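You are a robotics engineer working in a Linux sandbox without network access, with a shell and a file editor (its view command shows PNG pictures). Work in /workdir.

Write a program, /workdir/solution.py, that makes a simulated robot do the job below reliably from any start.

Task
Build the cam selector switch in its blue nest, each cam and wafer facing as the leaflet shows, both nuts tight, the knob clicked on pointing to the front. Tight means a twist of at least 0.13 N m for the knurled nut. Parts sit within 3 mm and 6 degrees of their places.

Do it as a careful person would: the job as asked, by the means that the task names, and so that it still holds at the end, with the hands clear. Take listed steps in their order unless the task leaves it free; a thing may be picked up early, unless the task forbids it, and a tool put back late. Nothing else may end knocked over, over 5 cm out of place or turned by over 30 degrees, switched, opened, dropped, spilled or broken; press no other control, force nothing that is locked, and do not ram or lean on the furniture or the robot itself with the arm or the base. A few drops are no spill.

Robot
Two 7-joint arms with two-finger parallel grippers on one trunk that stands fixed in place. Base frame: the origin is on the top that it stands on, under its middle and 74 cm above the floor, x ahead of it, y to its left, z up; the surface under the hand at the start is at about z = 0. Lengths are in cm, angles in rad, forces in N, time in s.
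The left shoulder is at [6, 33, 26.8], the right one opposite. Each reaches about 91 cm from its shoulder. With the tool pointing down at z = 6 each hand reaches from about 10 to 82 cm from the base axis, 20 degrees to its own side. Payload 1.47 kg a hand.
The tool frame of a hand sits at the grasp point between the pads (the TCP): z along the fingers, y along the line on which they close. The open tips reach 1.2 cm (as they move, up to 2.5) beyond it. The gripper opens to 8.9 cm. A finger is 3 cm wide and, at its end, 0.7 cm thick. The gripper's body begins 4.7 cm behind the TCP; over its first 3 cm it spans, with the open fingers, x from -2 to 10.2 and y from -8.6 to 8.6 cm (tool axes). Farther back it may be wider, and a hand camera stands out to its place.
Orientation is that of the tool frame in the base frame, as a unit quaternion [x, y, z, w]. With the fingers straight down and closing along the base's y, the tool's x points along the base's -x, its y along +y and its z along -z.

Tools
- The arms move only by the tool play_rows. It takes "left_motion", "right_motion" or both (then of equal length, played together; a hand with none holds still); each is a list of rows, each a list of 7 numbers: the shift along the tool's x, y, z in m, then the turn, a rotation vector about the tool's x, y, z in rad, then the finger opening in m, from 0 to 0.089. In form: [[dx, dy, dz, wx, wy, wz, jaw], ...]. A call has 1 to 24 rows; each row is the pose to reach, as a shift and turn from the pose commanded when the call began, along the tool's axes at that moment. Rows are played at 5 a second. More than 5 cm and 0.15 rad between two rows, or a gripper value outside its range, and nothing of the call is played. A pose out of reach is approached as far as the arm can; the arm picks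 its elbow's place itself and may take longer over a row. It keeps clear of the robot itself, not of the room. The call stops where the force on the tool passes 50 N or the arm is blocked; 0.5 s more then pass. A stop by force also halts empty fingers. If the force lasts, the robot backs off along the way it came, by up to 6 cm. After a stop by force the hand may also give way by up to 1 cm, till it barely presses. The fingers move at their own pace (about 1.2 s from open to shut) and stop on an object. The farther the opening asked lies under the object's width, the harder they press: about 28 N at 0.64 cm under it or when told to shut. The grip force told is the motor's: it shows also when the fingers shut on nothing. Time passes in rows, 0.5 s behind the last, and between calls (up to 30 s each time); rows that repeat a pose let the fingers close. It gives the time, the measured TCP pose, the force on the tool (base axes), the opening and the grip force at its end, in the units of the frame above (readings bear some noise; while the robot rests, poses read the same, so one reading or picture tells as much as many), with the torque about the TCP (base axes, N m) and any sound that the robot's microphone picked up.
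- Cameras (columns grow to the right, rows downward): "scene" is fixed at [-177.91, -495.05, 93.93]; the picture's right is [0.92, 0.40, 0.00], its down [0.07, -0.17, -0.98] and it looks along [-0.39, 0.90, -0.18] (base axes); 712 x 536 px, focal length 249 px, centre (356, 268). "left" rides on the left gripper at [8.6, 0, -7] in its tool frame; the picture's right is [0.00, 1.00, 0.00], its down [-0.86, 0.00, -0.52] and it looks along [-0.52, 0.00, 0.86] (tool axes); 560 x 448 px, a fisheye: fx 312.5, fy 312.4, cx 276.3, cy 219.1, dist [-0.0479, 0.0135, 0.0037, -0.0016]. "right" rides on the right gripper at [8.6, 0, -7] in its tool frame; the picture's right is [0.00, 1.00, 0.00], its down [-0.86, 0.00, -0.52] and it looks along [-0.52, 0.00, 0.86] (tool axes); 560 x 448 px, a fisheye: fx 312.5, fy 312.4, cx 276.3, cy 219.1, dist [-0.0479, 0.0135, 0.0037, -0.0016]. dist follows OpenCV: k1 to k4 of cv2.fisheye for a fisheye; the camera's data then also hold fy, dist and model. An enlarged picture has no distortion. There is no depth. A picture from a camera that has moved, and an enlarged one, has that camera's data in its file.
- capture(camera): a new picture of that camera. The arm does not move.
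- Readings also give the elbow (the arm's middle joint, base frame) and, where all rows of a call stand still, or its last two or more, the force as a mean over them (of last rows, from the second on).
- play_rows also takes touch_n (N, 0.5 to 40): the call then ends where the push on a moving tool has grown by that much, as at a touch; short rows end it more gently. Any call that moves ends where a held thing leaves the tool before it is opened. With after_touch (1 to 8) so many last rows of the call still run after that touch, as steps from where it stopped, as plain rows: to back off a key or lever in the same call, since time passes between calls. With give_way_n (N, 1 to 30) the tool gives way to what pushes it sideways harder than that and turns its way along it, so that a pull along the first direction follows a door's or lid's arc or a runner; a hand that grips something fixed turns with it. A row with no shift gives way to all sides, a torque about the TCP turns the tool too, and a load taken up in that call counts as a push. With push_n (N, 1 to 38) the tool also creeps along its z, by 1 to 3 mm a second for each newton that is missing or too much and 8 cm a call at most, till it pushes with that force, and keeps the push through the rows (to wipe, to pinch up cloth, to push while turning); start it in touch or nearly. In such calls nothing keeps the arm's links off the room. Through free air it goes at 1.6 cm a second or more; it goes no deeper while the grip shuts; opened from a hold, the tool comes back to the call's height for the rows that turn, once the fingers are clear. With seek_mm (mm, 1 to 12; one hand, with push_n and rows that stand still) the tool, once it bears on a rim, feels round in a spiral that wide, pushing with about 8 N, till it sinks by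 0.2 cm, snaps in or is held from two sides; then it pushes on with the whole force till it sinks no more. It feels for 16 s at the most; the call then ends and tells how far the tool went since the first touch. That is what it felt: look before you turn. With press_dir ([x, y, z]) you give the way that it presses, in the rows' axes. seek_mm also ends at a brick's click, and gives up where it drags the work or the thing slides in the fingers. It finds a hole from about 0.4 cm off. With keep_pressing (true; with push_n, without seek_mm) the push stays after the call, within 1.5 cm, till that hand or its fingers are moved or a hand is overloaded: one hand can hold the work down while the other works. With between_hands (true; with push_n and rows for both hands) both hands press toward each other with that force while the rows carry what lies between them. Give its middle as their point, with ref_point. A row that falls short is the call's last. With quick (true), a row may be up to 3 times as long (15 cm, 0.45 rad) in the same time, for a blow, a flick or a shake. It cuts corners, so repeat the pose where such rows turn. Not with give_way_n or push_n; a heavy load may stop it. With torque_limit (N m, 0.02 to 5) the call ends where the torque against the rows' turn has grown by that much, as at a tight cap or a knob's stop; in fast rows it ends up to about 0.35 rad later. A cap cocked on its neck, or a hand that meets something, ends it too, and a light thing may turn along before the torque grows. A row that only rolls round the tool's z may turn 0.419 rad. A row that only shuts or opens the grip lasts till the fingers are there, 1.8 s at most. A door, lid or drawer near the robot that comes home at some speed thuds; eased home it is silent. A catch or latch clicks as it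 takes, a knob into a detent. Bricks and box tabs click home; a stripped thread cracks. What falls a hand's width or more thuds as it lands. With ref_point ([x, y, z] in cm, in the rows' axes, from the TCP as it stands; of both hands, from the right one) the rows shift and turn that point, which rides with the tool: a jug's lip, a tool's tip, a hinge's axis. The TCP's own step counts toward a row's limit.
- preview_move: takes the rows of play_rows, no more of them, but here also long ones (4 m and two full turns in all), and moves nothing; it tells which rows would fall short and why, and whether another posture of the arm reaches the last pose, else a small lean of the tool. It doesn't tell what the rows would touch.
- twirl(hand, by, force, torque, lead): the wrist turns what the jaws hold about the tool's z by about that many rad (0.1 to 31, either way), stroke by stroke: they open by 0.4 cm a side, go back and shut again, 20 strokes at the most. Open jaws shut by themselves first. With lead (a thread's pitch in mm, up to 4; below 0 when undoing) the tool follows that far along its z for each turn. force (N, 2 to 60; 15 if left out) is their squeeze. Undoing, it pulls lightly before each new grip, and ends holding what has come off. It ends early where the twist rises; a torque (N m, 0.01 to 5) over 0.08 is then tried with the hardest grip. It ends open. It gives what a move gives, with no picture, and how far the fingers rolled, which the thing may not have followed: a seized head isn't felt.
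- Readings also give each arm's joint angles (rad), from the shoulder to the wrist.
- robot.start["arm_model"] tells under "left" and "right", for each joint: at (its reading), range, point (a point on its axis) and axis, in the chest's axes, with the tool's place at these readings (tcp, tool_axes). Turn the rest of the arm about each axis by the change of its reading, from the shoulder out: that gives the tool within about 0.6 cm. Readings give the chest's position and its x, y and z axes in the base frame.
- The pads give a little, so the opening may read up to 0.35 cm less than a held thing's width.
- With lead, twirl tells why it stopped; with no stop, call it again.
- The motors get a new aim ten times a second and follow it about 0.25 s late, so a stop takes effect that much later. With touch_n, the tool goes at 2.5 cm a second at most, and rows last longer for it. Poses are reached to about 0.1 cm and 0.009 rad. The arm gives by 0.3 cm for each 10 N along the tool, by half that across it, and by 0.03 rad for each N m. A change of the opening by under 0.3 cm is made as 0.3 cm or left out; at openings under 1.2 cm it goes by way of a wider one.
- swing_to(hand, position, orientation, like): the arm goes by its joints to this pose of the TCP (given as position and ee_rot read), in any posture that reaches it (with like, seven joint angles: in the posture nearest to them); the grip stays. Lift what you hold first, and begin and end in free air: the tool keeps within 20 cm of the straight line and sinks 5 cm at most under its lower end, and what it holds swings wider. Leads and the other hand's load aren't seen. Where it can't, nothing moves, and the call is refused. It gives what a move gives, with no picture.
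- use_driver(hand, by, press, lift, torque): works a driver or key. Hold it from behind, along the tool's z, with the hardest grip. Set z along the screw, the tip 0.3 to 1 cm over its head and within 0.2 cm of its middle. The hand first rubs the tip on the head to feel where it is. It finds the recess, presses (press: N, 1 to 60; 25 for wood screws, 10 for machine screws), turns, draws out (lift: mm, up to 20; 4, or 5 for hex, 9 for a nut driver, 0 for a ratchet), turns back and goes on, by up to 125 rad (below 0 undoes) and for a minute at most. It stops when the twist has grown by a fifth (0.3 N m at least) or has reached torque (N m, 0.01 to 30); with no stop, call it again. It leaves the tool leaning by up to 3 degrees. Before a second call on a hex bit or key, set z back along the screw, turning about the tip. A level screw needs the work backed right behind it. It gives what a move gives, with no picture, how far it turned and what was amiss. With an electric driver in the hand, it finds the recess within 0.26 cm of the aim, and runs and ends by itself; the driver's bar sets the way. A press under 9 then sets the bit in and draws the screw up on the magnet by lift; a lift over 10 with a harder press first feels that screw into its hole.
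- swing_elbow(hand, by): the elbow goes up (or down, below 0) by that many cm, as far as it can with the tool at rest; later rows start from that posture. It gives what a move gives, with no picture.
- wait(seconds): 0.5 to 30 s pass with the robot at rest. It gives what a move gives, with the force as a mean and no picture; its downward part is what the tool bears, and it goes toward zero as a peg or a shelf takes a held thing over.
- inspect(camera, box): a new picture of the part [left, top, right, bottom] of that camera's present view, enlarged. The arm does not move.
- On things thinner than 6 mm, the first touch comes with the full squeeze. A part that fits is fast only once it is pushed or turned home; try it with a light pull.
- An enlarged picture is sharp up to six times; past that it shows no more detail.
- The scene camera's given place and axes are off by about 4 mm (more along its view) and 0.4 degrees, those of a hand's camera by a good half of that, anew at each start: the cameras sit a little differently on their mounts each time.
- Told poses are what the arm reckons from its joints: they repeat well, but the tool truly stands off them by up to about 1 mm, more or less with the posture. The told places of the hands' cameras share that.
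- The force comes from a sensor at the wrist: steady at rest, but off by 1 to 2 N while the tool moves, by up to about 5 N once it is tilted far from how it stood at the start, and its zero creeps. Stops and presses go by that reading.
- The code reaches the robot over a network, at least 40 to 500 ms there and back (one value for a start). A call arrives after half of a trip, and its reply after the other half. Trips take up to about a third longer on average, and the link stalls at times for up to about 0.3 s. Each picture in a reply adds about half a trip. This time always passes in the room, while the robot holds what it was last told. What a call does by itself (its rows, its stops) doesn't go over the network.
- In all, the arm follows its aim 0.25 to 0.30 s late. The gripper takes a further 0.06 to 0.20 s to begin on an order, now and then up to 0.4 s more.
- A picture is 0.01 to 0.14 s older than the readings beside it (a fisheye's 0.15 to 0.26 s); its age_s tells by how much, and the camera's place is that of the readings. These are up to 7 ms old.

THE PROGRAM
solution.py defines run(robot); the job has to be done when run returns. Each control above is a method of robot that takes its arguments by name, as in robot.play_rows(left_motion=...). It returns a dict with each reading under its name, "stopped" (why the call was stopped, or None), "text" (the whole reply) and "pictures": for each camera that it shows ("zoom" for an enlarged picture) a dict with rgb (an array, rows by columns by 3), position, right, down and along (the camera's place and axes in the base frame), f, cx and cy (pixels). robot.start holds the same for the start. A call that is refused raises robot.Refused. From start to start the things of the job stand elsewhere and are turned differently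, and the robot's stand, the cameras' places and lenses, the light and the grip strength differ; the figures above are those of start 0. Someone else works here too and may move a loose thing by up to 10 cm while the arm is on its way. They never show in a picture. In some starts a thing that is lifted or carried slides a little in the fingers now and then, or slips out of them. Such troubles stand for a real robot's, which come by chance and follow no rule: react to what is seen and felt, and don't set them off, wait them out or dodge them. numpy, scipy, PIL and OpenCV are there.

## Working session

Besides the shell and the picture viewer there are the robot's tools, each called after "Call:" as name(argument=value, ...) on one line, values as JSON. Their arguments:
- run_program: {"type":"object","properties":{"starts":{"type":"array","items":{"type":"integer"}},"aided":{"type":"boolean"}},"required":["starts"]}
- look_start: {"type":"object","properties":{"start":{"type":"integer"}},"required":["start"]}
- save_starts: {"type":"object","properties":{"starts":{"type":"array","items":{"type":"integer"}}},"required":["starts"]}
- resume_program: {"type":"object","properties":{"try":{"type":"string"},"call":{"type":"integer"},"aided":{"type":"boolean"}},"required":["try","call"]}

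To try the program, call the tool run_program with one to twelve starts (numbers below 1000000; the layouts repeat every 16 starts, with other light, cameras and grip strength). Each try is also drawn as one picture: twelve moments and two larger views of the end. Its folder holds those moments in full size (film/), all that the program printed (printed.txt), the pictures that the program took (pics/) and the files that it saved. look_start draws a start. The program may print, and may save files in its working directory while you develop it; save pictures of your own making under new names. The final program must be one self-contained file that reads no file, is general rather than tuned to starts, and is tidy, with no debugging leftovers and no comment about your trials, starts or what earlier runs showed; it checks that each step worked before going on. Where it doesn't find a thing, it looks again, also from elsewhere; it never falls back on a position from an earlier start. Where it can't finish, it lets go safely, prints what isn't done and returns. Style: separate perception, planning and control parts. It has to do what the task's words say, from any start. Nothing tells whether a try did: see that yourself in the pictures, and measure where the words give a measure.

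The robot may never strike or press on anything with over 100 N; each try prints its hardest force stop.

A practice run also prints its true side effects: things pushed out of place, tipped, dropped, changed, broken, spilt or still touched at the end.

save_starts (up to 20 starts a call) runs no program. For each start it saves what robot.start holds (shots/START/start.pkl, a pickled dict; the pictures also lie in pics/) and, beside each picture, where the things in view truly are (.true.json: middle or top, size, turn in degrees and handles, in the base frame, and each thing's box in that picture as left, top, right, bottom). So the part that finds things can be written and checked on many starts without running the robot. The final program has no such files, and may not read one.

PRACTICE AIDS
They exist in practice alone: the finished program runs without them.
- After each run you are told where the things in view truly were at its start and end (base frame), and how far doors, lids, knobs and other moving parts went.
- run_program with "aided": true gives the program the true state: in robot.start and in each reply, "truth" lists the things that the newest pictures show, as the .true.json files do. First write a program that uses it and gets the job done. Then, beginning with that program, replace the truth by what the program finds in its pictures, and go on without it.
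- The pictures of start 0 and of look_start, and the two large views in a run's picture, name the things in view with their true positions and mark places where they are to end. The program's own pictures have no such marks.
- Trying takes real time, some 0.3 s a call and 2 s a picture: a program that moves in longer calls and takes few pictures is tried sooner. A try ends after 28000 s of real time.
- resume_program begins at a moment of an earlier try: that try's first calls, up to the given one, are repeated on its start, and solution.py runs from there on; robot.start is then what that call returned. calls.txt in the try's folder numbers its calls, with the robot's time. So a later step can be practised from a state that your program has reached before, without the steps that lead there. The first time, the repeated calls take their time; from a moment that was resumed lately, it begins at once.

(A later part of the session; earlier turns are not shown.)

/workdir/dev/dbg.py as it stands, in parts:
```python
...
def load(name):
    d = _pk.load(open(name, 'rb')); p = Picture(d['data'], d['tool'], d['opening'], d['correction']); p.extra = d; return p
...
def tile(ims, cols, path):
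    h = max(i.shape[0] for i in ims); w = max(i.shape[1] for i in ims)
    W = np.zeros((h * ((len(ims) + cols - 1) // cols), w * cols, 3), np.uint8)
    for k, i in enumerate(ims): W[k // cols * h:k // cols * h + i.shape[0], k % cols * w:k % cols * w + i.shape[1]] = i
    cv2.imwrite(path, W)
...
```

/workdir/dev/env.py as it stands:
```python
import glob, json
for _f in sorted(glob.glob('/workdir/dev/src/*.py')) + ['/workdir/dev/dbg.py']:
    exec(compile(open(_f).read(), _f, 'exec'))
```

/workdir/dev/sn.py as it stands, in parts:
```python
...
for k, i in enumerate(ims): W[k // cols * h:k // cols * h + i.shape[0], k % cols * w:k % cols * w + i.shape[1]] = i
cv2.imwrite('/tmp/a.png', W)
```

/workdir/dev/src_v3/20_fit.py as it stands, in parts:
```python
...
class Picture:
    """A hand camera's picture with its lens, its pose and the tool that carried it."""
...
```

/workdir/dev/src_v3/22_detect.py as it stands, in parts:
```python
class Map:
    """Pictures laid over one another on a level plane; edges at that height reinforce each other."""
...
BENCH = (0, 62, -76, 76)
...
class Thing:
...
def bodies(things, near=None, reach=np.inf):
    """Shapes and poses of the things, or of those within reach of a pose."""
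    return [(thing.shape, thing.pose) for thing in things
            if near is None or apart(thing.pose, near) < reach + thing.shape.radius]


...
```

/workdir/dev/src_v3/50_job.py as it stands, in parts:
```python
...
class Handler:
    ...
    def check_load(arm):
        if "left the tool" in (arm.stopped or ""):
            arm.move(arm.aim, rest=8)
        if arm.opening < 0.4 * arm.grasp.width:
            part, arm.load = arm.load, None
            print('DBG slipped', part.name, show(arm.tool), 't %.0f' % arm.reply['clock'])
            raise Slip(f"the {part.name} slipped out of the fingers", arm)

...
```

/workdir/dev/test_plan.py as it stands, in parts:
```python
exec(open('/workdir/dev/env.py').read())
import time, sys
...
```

Call:
resume_program(try="030_start85", call=392, aided=true)

```text
start 85: the program ran to its end; ended at 743 s after 61 calls; force stops 0; side effects: none; picture: runs/035_start85/film.png
truly, at the start (base frame, cm): oven thermostat middle [46.8, 19.5, 5.1], turned 132.0 degrees; red switch cam middle [15.9, -30.1, 0.5], turned -68.0 degrees; contact wafer middle [19.7, 12.2, 0.5], turned -113.0 degrees; yellow switch cam middle [24.8, -28.3, 0.5], turned -39.0 degrees; contact wafer middle [34.4, 25.0, 0.5], turned -101.0 degrees; blue switch cam middle [11.7, -23.9, 0.5], turned -137.0 degrees; contact wafer middle [25.8, 37.2, 0.5], turned -101.0 degrees; green switch cam middle [29.4, -22.6, 0.5], turned 37.0 degrees; contact wafer middle [45.6, 36.1, 0.5], turned -122.0 degrees; selector front plate middle [38.8, -33.6, 0.7], turned 73.0 degrees; knurled nut middle [36.8, -13.3, 0.6], turned 35.0 degrees; knurled nut middle [41.2, -10.8, 0.6], turned -121.0 degrees; selector knob middle [38.7, -42.3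, 1.0], turned 46.0 degrees; selector switch leaflet middle [56.8, -13.1, 13.3], turned -88.0 degrees
truly, at the end (base frame, cm): oven thermostat middle [30.7, -3.0, 6.3], turned -90.0 degrees; red switch cam middle [30.1, -3.1, 4.6], turned 179.0 degrees; contact wafer middle [30.0, -3.1, 4.6], turned -90.0 degrees; yellow switch cam middle [30.5, -2.7, 5.7], turned 90.0 degrees; contact wafer middle [30.0, -3.0, 5.7], turned -90.0 degrees; blue switch cam middle [22.2, -23.4, 1.0], turned -119.0 degrees; contact wafer middle [25.8, 37.2, 0.5], turned -101.0 degrees; green switch cam middle [31.7, -29.8, 0.5], turned 39.0 degrees; contact wafer middle [45.6, 36.1, 0.5], turned -122.0 degrees; selector front plate middle [38.8, -33.6, 0.7], turned 73.0 degrees; knurled nut middle [36.8, -13.3, 0.6], turned 35.0 degrees; knurled nut middle [41.2, -10.8, 0.6], turned -121.0 degrees; selector knob middle [38.7, -42.3, 1.0], turned 46.0 degrees; selector switch leaflet middle [56.8, -13.1, 13.3], turned -88.0 degrees
DBG state /workdir/runs/030_start85/state07.pkl 660.9 660.9
DBG tilted {'name': 'red switch cam', 'centre': [30.1, -3.1, 4.6], 'size': [3.0, 2.3, 1.1], 'yaw': 179.0, 'tilt': 180, 'foot_top_z': [4.1, 5.2]}
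DBG tilted {'name': 'blue switch cam', 'centre': [22.2, -23.4, 1.0], 'size': [3.0, 2.3, 1.1], 'yaw': -119.0, 'tilt': 90, 'foot_top_z': [-0.8, 2.7]}
```

Call:
resume_program(try="030_start87", call=326, aided=true)

```text
start 87: the program ran to its end; ended at 564 s after 64 calls; force stops 0; side effects: none; picture: runs/036_start87/film.png
truly, at the start (base frame, cm): oven thermostat middle [27.3, -1.2, 5.1], turned -120.0 degrees; red switch cam middle [19.0, -43.6, 0.5], turned -69.0 degrees; contact wafer middle [15.7, 3.9, 0.5], turned -93.0 degrees; yellow switch cam middle [36.5, -53.3, 0.5], turned -49.0 degrees; contact wafer middle [40.1, 6.7, 0.5], turned 1.0 degrees; blue switch cam middle [20.1, -50.6, 0.5], turned -66.0 degrees; contact wafer middle [27.6, 13.6, 0.5], turned -124.0 degrees; green switch cam middle [42.7, -41.2, 0.5], turned 45.0 degrees; contact wafer middle [43.4, 18.9, 0.5], turned -122.0 degrees; selector front plate middle [18.6, -59.2, 0.7], turned 52.0 degrees; knurled nut middle [30.5, -35.0, 0.6], turned -98.0 degrees; knurled nut middle [34.9, -33.1, 0.6], turned -69.0 degrees; selector knob middle [35.3, -64.6, 1.0], turned 151.0 degrees; selector switch leaflet middle [58.1, -20.7, 13.3], turned -86.0 degrees
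truly, at the end (base frame, cm): oven thermostat middle [30.7, -18.0, 6.3], turned -90.0 degrees; red switch cam middle [30.2, -18.1, 4.6], turned -175.0 degrees; contact wafer middle [30.0, -18.0, 4.6], turned -90.0 degrees; yellow switch cam middle [30.6, -17.7, 5.7], turned 90.0 degrees; contact wafer middle [30.1, -18.0, 5.7], turned -90.0 degrees; blue switch cam middle [24.0, -51.8, 1.0], turned -17.0 degrees; contact wafer middle [27.6, 13.6, 0.5], turned -124.0 degrees; green switch cam middle [42.7, -41.2, 0.5], turned 45.0 degrees; contact wafer middle [43.4, 18.9, 0.5], turned -122.0 degrees; selector front plate middle [18.6, -59.2, 0.7], turned 52.0 degrees; knurled nut middle [30.5, -35.0, 0.6], turned -98.0 degrees; knurled nut middle [34.9, -33.1, 0.6], turned -69.0 degrees; selector knob middle [35.3, -64.6, 1.0], turned 151.0 degrees
DBG state /workdir/runs/030_start87/state06.pkl 483.9 483.9
DBG tilted {'name': 'red switch cam', 'centre': [30.2, -18.1, 4.6], 'size': [3.0, 2.3, 1.1], 'yaw': -175.0, 'tilt': 180, 'foot_top_z': [4.1, 5.2]}
DBG tilted {'name': 'blue switch cam', 'centre': [24.0, -51.8, 1.0], 'size': [3.0, 2.3, 1.1], 'yaw': -17.0, 'tilt': 90, 'foot_top_z': [-0.8, 2.7]}
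```

Call:
resume_program(try="030_start88", call=278, aided=true)

```text
start 88: the program ran to its end; ended at 519 s after 50 calls; force stops 0; side effects: none; picture: runs/037_start88/film.png
truly, at the start (base frame, cm): oven thermostat middle [10.0, -17.9, 5.1], turned 17.0 degrees; red switch cam middle [16.8, -39.0, 0.5], turned -55.0 degrees; contact wafer middle [13.8, 4.6, 0.5], turned -73.0 degrees; yellow switch cam middle [32.9, -40.9, 0.5], turned -22.0 degrees; contact wafer middle [28.5, 6.1, 0.5], turned -130.0 degrees; blue switch cam middle [22.2, -49.8, 0.5], turned -123.0 degrees; contact wafer middle [15.9, 15.2, 0.5], turned 163.0 degrees; green switch cam middle [35.0, -46.0, 0.5], turned 97.0 degrees; contact wafer middle [34.9, 19.9, 0.5], turned -119.0 degrees; selector front plate middle [38.1, -54.3, 0.7], turned -42.0 degrees; knurled nut middle [25.2, -29.0, 0.6], turned -153.0 degrees; knurled nut middle [33.3, -35.7, 0.6], turned -118.0 degrees; selector knob middle [25.4, -56.4, 1.0], turned -107.0 degrees; selector switch leaflet middle [51.8, -12.8, 13.3], turned -104.0 degrees
truly, at the end (base frame, cm): oven thermostat middle [25.7, -18.0, 6.3], turned -90.0 degrees; red switch cam middle [25.1, -18.0, 4.6], turned -179.0 degrees; contact wafer middle [13.8, 4.6, 0.5], turned -73.0 degrees; yellow switch cam middle [31.8, -36.6, 1.0], turned -59.0 degrees; contact wafer middle [24.9, -18.0, 4.6], turned -90.0 degrees; blue switch cam middle [22.2, -49.8, 0.5], turned -123.0 degrees; contact wafer middle [15.9, 15.2, 0.5], turned 163.0 degrees; green switch cam middle [35.0, -46.0, 0.5], turned 97.0 degrees; contact wafer middle [34.9, 19.9, 0.5], turned -119.0 degrees; selector front plate middle [38.1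, -54.3, 0.7], turned -42.0 degrees; knurled nut middle [25.2, -29.0, 0.6], turned -153.0 degrees; knurled nut middle [33.3, -35.7, 0.6], turned -118.0 degrees; selector knob middle [25.4, -56.4, 1.0], turned -107.0 degrees; selector switch leaflet middle [51.8, -12.8, 13.3], turned -104.0 degrees
DBG state /workdir/runs/030_start88/state05.pkl 451.0 451.0
DBG tilted {'name': 'yellow switch cam', 'centre': [31.8, -36.6, 1.0], 'size': [3.0, 2.3, 1.1], 'yaw': -59.0, 'tilt': 90, 'foot_top_z': [-0.8, 2.7]}
```

Call:
resume_program(try="030_start89", call=429, aided=true)

```text
start 89: the program ran to its end; ended at 943 s after 100 calls; force stops 0; side effects: none; picture: runs/038_start89/film.png
truly, at the start (base frame, cm): oven thermostat middle [11.4, -8.5, 5.1], turned 171.0 degrees; red switch cam middle [12.9, -19.9, 0.5], turned -64.0 degrees; contact wafer middle [18.1, 23.8, 0.5], turned -100.0 degrees; yellow switch cam middle [26.9, -39.2, 0.5], turned -42.0 degrees; contact wafer middle [44.2, 26.5, 0.5], turned -45.0 degrees; blue switch cam middle [21.4, -22.4, 0.5], turned -140.0 degrees; contact wafer middle [21.5, 39.3, 0.5], turned -68.0 degrees; green switch cam middle [32.7, -28.8, 0.5], turned 59.0 degrees; contact wafer middle [33.7, 41.3, 0.5], turned -78.0 degrees; selector front plate middle [30.3, -23.4, 1.7], turned -56.0 degrees; knurled nut middle [34.6, -12.4, 0.6], turned -96.0 degrees; selector knob middle [32.9, -45.2, 1.0], turned -142.0 degrees; selector switch leaflet middle [48.4, -8.2, 13.3], turned -86.0 degrees
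truly, at the end (base frame, cm): oven thermostat middle [30.8, -3.1, 6.3], turned -90.0 degrees; red switch cam middle [30.2, -3.0, 4.6], turned 179.0 degrees; contact wafer middle [30.1, -3.1, 6.8], turned -90.0 degrees; yellow switch cam middle [30.6, -2.7, 5.7], turned 90.0 degrees; contact wafer middle [30.1, -3.1, 4.6], turned -90.0 degrees; blue switch cam middle [30.9, -3.0, 6.7], turned 0.0 degrees; contact wafer middle [21.5, 39.3, 0.5], turned -68.0 degrees; green switch cam middle [35.1, -10.1, 1.0], turned 4.0 degrees; contact wafer middle [30.0, -3.1, 5.7], turned 90.0 degrees; selector front plate middle [30.3, -23.4, 1.7], turned -56.0 degrees; knurled nut middle [34.6, -12.7, 0.6], turned -95.0 degrees; knurled nut middle [29.9, -22.0, 0.7], turned -62.0 degrees; selector knob middle [32.9, -45.2, 1.0], turned -142.0 degrees; selector switch leaflet middle [48.4, -8.2, 13.3], turned -86.0 degrees
DBG state /workdir/runs/030_start89/state08.pkl 795.0 795.0
DBG tilted {'name': 'yellow switch cam', 'centre': [30.6, -2.7, 5.7], 'size': [3.0, 2.3, 1.1], 'yaw': 90.0, 'tilt': 180, 'foot_top_z': [5.2, 6.2]}
DBG tilted {'name': 'blue switch cam', 'centre': [30.9, -3.0, 6.7], 'size': [3.0, 2.3, 1.1], 'yaw': 0.0, 'tilt': 180, 'foot_top_z': [6.2, 7.3]}
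DBG tilted {'name': 'green switch cam', 'centre': [35.1, -10.1, 1.0], 'size': [3.0, 2.3, 1.1], 'yaw': 4.0, 'tilt': 90, 'foot_top_z': [-0.8, 2.7]}
DBG tilted {'name': 'contact wafer', 'centre': [30.0, -3.1, 5.7], 'size': [8.2, 5.9, 1.1], 'yaw': 90.0, 'tilt': 180, 'foot_top_z': [5.2, 6.3]}
DBG tilted {'name': 'selector front plate', 'centre': [30.3, -23.4, 1.7], 'size': [8.2, 4.9, 1.5], 'yaw': -56.0, 'tilt': 13, 'foot_top_z': [0.0, 3.4]}
```

Call:
resume_program(try="030_start91", call=225, aided=true)

```text
start 91: the program ran to its end; ended at 431 s after 50 calls; force stops 0; side effects: none; picture: runs/039_start91/film.png
truly, at the start (base frame, cm): oven thermostat middle [21.1, 3.9, 5.1], turned 52.0 degrees; red switch cam middle [19.9, -35.6, 0.5], turned -77.0 degrees; contact wafer middle [21.1, 18.8, 0.5], turned -72.0 degrees; yellow switch cam middle [37.3, -47.8, 0.5], turned -5.0 degrees; contact wafer middle [38.6, 9.6, 0.5], turned -93.0 degrees; blue switch cam middle [32.0, -50.6, 0.5], turned 60.0 degrees; contact wafer middle [21.3, 32.1, 0.5], turned -21.0 degrees; green switch cam middle [27.1, -39.8, 0.5], turned 92.0 degrees; contact wafer middle [33.8, 23.3, 0.5], turned -93.0 degrees; selector front plate middle [14.5, -17.2, 0.7], turned -85.0 degrees; knurled nut middle [34.8, -25.2, 0.6], turned 81.0 degrees; knurled nut middle [39.6, -22.4, 0.6], turned -123.0 degrees; selector knob middle [27.8, -57.3, 1.0], turned 79.0 degrees; selector switch leaflet middle [57.3, -0.9, 13.3], turned -99.0 degrees
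truly, at the end (base frame, cm): oven thermostat middle [30.7, -13.0, 6.3], turned -91.0 degrees; red switch cam middle [30.2, -13.0, 4.6], turned 179.0 degrees; contact wafer middle [21.1, 18.8, 0.5], turned -72.0 degrees; yellow switch cam middle [30.6, -42.2, 1.0], turned 75.0 degrees; contact wafer middle [30.0, -13.0, 4.6], turned -91.0 degrees; blue switch cam middle [32.0, -50.6, 0.5], turned 60.0 degrees; contact wafer middle [21.3, 32.1, 0.5], turned -21.0 degrees; green switch cam middle [27.1, -39.8, 0.5], turned 92.0 degrees; contact wafer middle [33.8, 23.3, 0.5], turned -93.0 degrees; selector front plate middle [14.5, -17.2, 0.7], turned -85.0 degrees; knurled nut middle [34.8, -25.2, 0.6], turned 81.0 degrees; knurled nut middle [39.6, -22.4, 0.6], turned -123.0 degrees; selector knob middle [27.8, -57.3, 1.0], turned 79.0 degrees
DBG state /workdir/runs/030_start91/state03.pkl 360.4 360.4
DBG tilted {'name': 'yellow switch cam', 'centre': [30.6, -42.2, 1.0], 'size': [3.0, 2.3, 1.1], 'yaw': 75.0, 'tilt': 90, 'foot_top_z': [-0.8, 2.7]}
```

Call:
resume_program(try="030_start92", call=266, aided=true)

```text
start 92: the program ran to its end; ended at 472 s after 51 calls; force stops 0; side effects: none; picture: runs/040_start92/film.png
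truly, at the start (base frame, cm): oven thermostat middle [18.0, -1.3, 5.1], turned 17.0 degrees; red switch cam middle [29.0, -21.6, 0.5], turned -104.0 degrees; contact wafer middle [21.3, 22.2, 0.5], turned -99.0 degrees; yellow switch cam middle [29.3, -39.9, 0.5], turned 19.0 degrees; contact wafer middle [36.3, 16.1, 0.5], turned 40.0 degrees; blue switch cam middle [18.4, -38.6, 0.5], turned -94.0 degrees; contact wafer middle [22.1, 40.1, 0.5], turned 7.0 degrees; green switch cam middle [29.3, -32.6, 0.5], turned -7.0 degrees; contact wafer middle [33.4, 35.0, 0.5], turned -112.0 degrees; selector front plate middle [15.1, -19.1, 0.7], turned 144.0 degrees; knurled nut middle [39.5, -9.4, 0.6], turned -20.0 degrees; knurled nut middle [37.9, -17.0, 0.6], turned -75.0 degrees; selector knob middle [33.4, -46.4, 1.0], turned -115.0 degrees; selector switch leaflet middle [58.2, -10.0, 13.3], turned -96.0 degrees
truly, at the end (base frame, cm): oven thermostat middle [30.7, -3.0, 6.3], turned -90.0 degrees; red switch cam middle [30.1, -3.0, 4.6], turned 180.0 degrees; contact wafer middle [21.3, 22.2, 0.5], turned -99.0 degrees; yellow switch cam middle [29.5, -19.1, 1.0], turned 83.0 degrees; contact wafer middle [30.0, -3.0, 4.6], turned -90.0 degrees; blue switch cam middle [18.4, -38.6, 0.5], turned -94.0 degrees; contact wafer middle [22.1, 40.1, 0.5], turned 7.0 degrees; green switch cam middle [29.3, -32.6, 0.5], turned -7.0 degrees; contact wafer middle [33.4, 35.0, 0.5], turned -112.0 degrees; selector front plate middle [15.1, -19.1, 0.7], turned 144.0 degrees; knurled nut middle [39.5, -9.4, 0.6], turned -20.0 degrees; knurled nut middle [37.9, -17.0, 0.6], turned -75.0 degrees; selector knob middle [33.4, -46.4, 1.0], turned -115.0 degrees; selector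 switch leaflet middle [58.2, -10.0, 13.3], turned -96.0 degrees
DBG state /workdir/runs/030_start92/state03.pkl 401.9 401.9
DBG tilted {'name': 'yellow switch cam', 'centre': [29.5, -19.1, 1.0], 'size': [3.0, 2.3, 1.1], 'yaw': 83.0, 'tilt': 90, 'foot_top_z': [-0.8, 2.7]}
```

```bash
cd /workdir; mkdir -p cases; for d in runs/03[1-9]_start* runs/040_start*; do cp $d/case.pkl cases/c${d##*start}.pkl; done; cat > /tmp/v.py <<'E'
exec(open('/workdir/dev/env.py').read())
ims=[]
for f in sorted(glob.glob('cases/c*.pkl')):
    c=_pk.load(open(f,'rb'))
    for k,(t,views) in c['zooms'].items():
        if t['centre'][2]>4 and 'cam' in t['name'] and f[-6:-4]!='89': continue
        if t['centre'][2]>4 and f[-6:-4]=='89' and 'blue' not in t['name']: continue
        for v in views:
            im=cv2.resize(v['data']['rgb'][:,:,::-1].copy(),(300,300),interpolation=cv2.INTER_AREA)
            cv2.putText(im,f[-6:-4]+' '+t['name'][:8]+' %d'%t['tilt'],(3,14),0,0.5,(0,0,255),1); ims.append(im)
        print(f,k,v['data']['rgb'].shape,v['data']['f'])
tile(ims,6,'/tmp/a.png')
E
python3 /tmp/v.py
```

```text
cases/c80.pkl yellow switch cam[32.9, -20.0, 1.0] (560, 560, 3) 1469.4
cases/c81.pkl oven thermostat[10.1, -3.9, 2.0] (560, 560, 3) 781.0
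cases/c82.pkl knurled nut[38.5, -19.3, 0.6] (560, 560, 3) 1785.5
cases/c83.pkl contact wafer[30.1, -11.4, 5.2] (560, 560, 3) 705.0
cases/c83.pkl selector front plate[36.4, -2.7, 1.3] (560, 560, 3) 842.3
cases/c85.pkl blue switch cam[22.2, -23.4, 1.0] (560, 560, 3) 1197.2
cases/c87.pkl blue switch cam[24.0, -51.8, 1.0] (560, 560, 3) 1481.6
cases/c88.pkl yellow switch cam[31.8, -36.6, 1.0] (560, 560, 3) 1462.6
cases/c89.pkl blue switch cam[30.9, -3.0, 6.7] (560, 560, 3) 1122.2
cases/c89.pkl green switch cam[35.1, -10.1, 1.0] (560, 560, 3) 1449.1
cases/c89.pkl selector front plate[30.3, -23.4, 1.7] (560, 560, 3) 796.8
cases/c91.pkl yellow switch cam[30.6, -42.2, 1.0] (560, 560, 3) 1479.9
cases/c92.pkl yellow switch cam[29.5, -19.1, 1.0] (560, 560, 3) 1481.6
```

View /tmp/a.png

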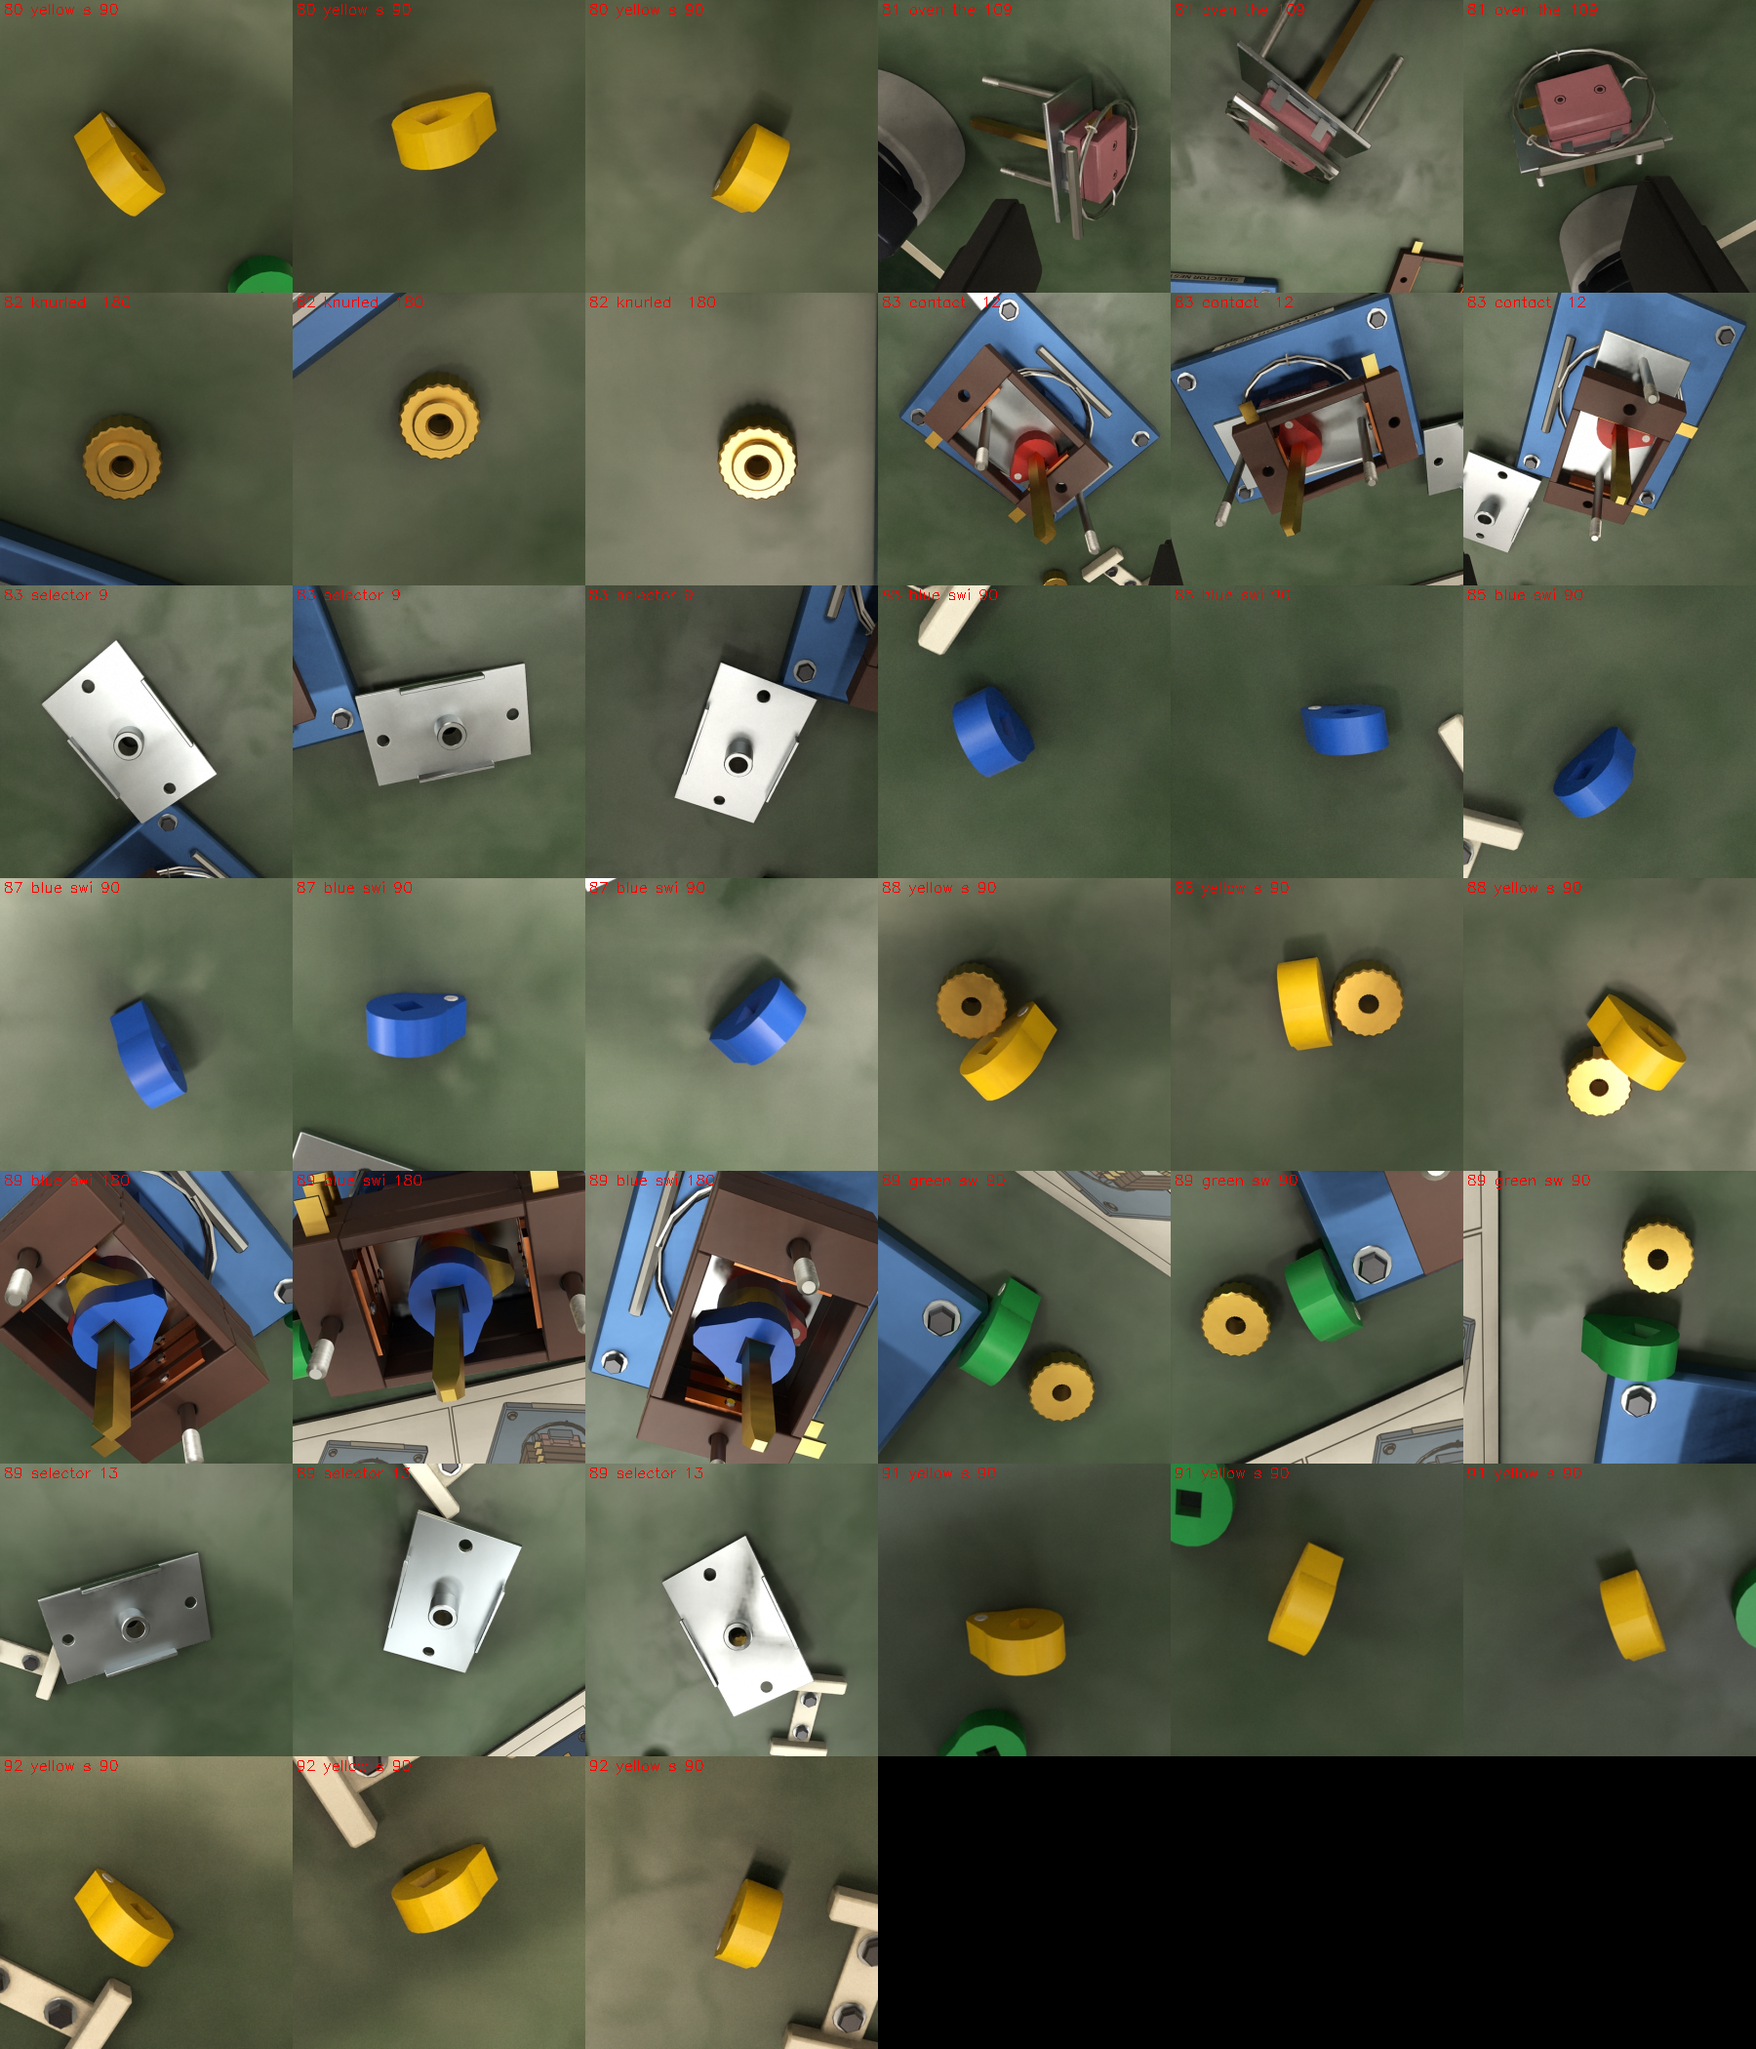

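```bash
cd /workdir; for d in runs/0[012]*_start*; do grep -h "DBG slipped" $d/printed.txt 2>/dev/null | sed "s|^DBG slipped|${d#runs/}|"; done | cut -c1-110; ls -d runs/0[012]*_start* | wc -l
```

```text
015_start9 base [11.360 -8.180 20.030 | yaw 171.17 tilt -0.01 -0.11] stopped in row 3 (left hand): the held th
020_start32 knob [36.230 -14.620 20.020 | yaw -53.03 tilt -6.84 9.78] t 798
021_start33 blue cam [27.730 -48.420 4.060 | yaw 153.16 tilt 24.19 -12.17] t 324
021_start33 knob [34.920 -30.900 6.490 | yaw -42.92 tilt 0.30 -0.49] t 959
021_start41 knob [26.890 16.580 6.150 | yaw -0.80 tilt 0.35 0.23] t 940
026_start49 knob [34.720 -33.180 6.220 | yaw 131.69 tilt -0.72 0.07] t 797
026_start52 plate [28.190 -27.370 8.020 | yaw 125.06 tilt 6.54 -11.36] t 898
026_start54 yellow cam [26.720 -20.010 9.680 | yaw -126.92 tilt 3.33 4.61] t 348
026_start54 wafer [27.130 16.490 5.020 | yaw -175.75 tilt 5.71 0.44] t 556
026_start54 plate [15.400 -6.470 11.740 | yaw -173.23 tilt -0.11 -0.01] t 767
026_start55 wafer [17.980 4.440 5.670 | yaw -91.13 tilt 0.33 0.16] t 282
026_start55 wafer [38.390 3.890 5.970 | yaw -108.80 tilt -0.03 -0.16] t 623
026_start56 wafer [28.790 5.220 5.710 | yaw 50.82 tilt 0.00 0.00] t 294
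026_start56 wafer [27.010 5.960 5.700 | yaw 99.24 tilt 0.25 -0.06] t 415
026_start57 wafer [40.490 28.520 5.680 | yaw -41.58 tilt 0.19 0.17] t 386
027_start61 plate [20.060 -6.770 14.620 | yaw 22.84 tilt 0.11 0.02] t 526
027_start63 red cam [25.000 -22.670 6.070 | yaw -131.90 tilt 3.92 4.13] t 167
027_start63 wafer [23.140 6.270 12.260 | yaw -99.13 tilt -1.96 -11.41] t 270
027_start63 wafer [31.480 13.410 6.080 | yaw -93.40 tilt -0.01 -0.32] t 372
027_start63 wafer [35.280 10.000 9.170 | yaw -90.16 tilt -0.16 0.00] t 482
027_start63 wafer [30.520 -2.990 13.010 | yaw -90.32 tilt -0.08 -0.08] t 643
027_start64 base [23.960 -2.870 13.810 | yaw 145.34 tilt 0.03 0.11] t 138
027_start64 yellow cam [31.500 -9.820 15.740 | yaw -151.04 tilt 0.08 0.14] t 278
027_start64 nut [23.840 -9.430 14.250 | yaw 23.18 tilt -0.25 0.07] t 604
72
```

```bash
cd /workdir; cat > /tmp/v.py <<'E'
exec(open('/workdir/dev/env.py').read())
def unpack(d): return Picture(d['data'], d['tool'], d['opening'], d['correction'])
ims=[]
for n in (81,82,89,88):
    c=_pk.load(open('cases/c%d.pkl'%n,'rb'))
    things=[Thing(*t) for v in c['state']['things'].values() for t in v]
    ps=[unpack(d) for d in c['survey']]
    m=Map(ps,0,BENCH,bodies(things),scale=6)
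    im=(m.colours*m.seen[...,None]).clip(0,255).astype(np.uint8)[::-1,::-1,::-1]
    e=(np.abs(m.edges)*400).clip(0,255).astype(np.uint8)[::-1,::-1]
    ims+=[im,cv2.cvtColor(e,cv2.COLOR_GRAY2BGR)]
tile(ims,2,'/tmp/a.png')
E
python3 /tmp/v.py
```

```text
(no output)
```

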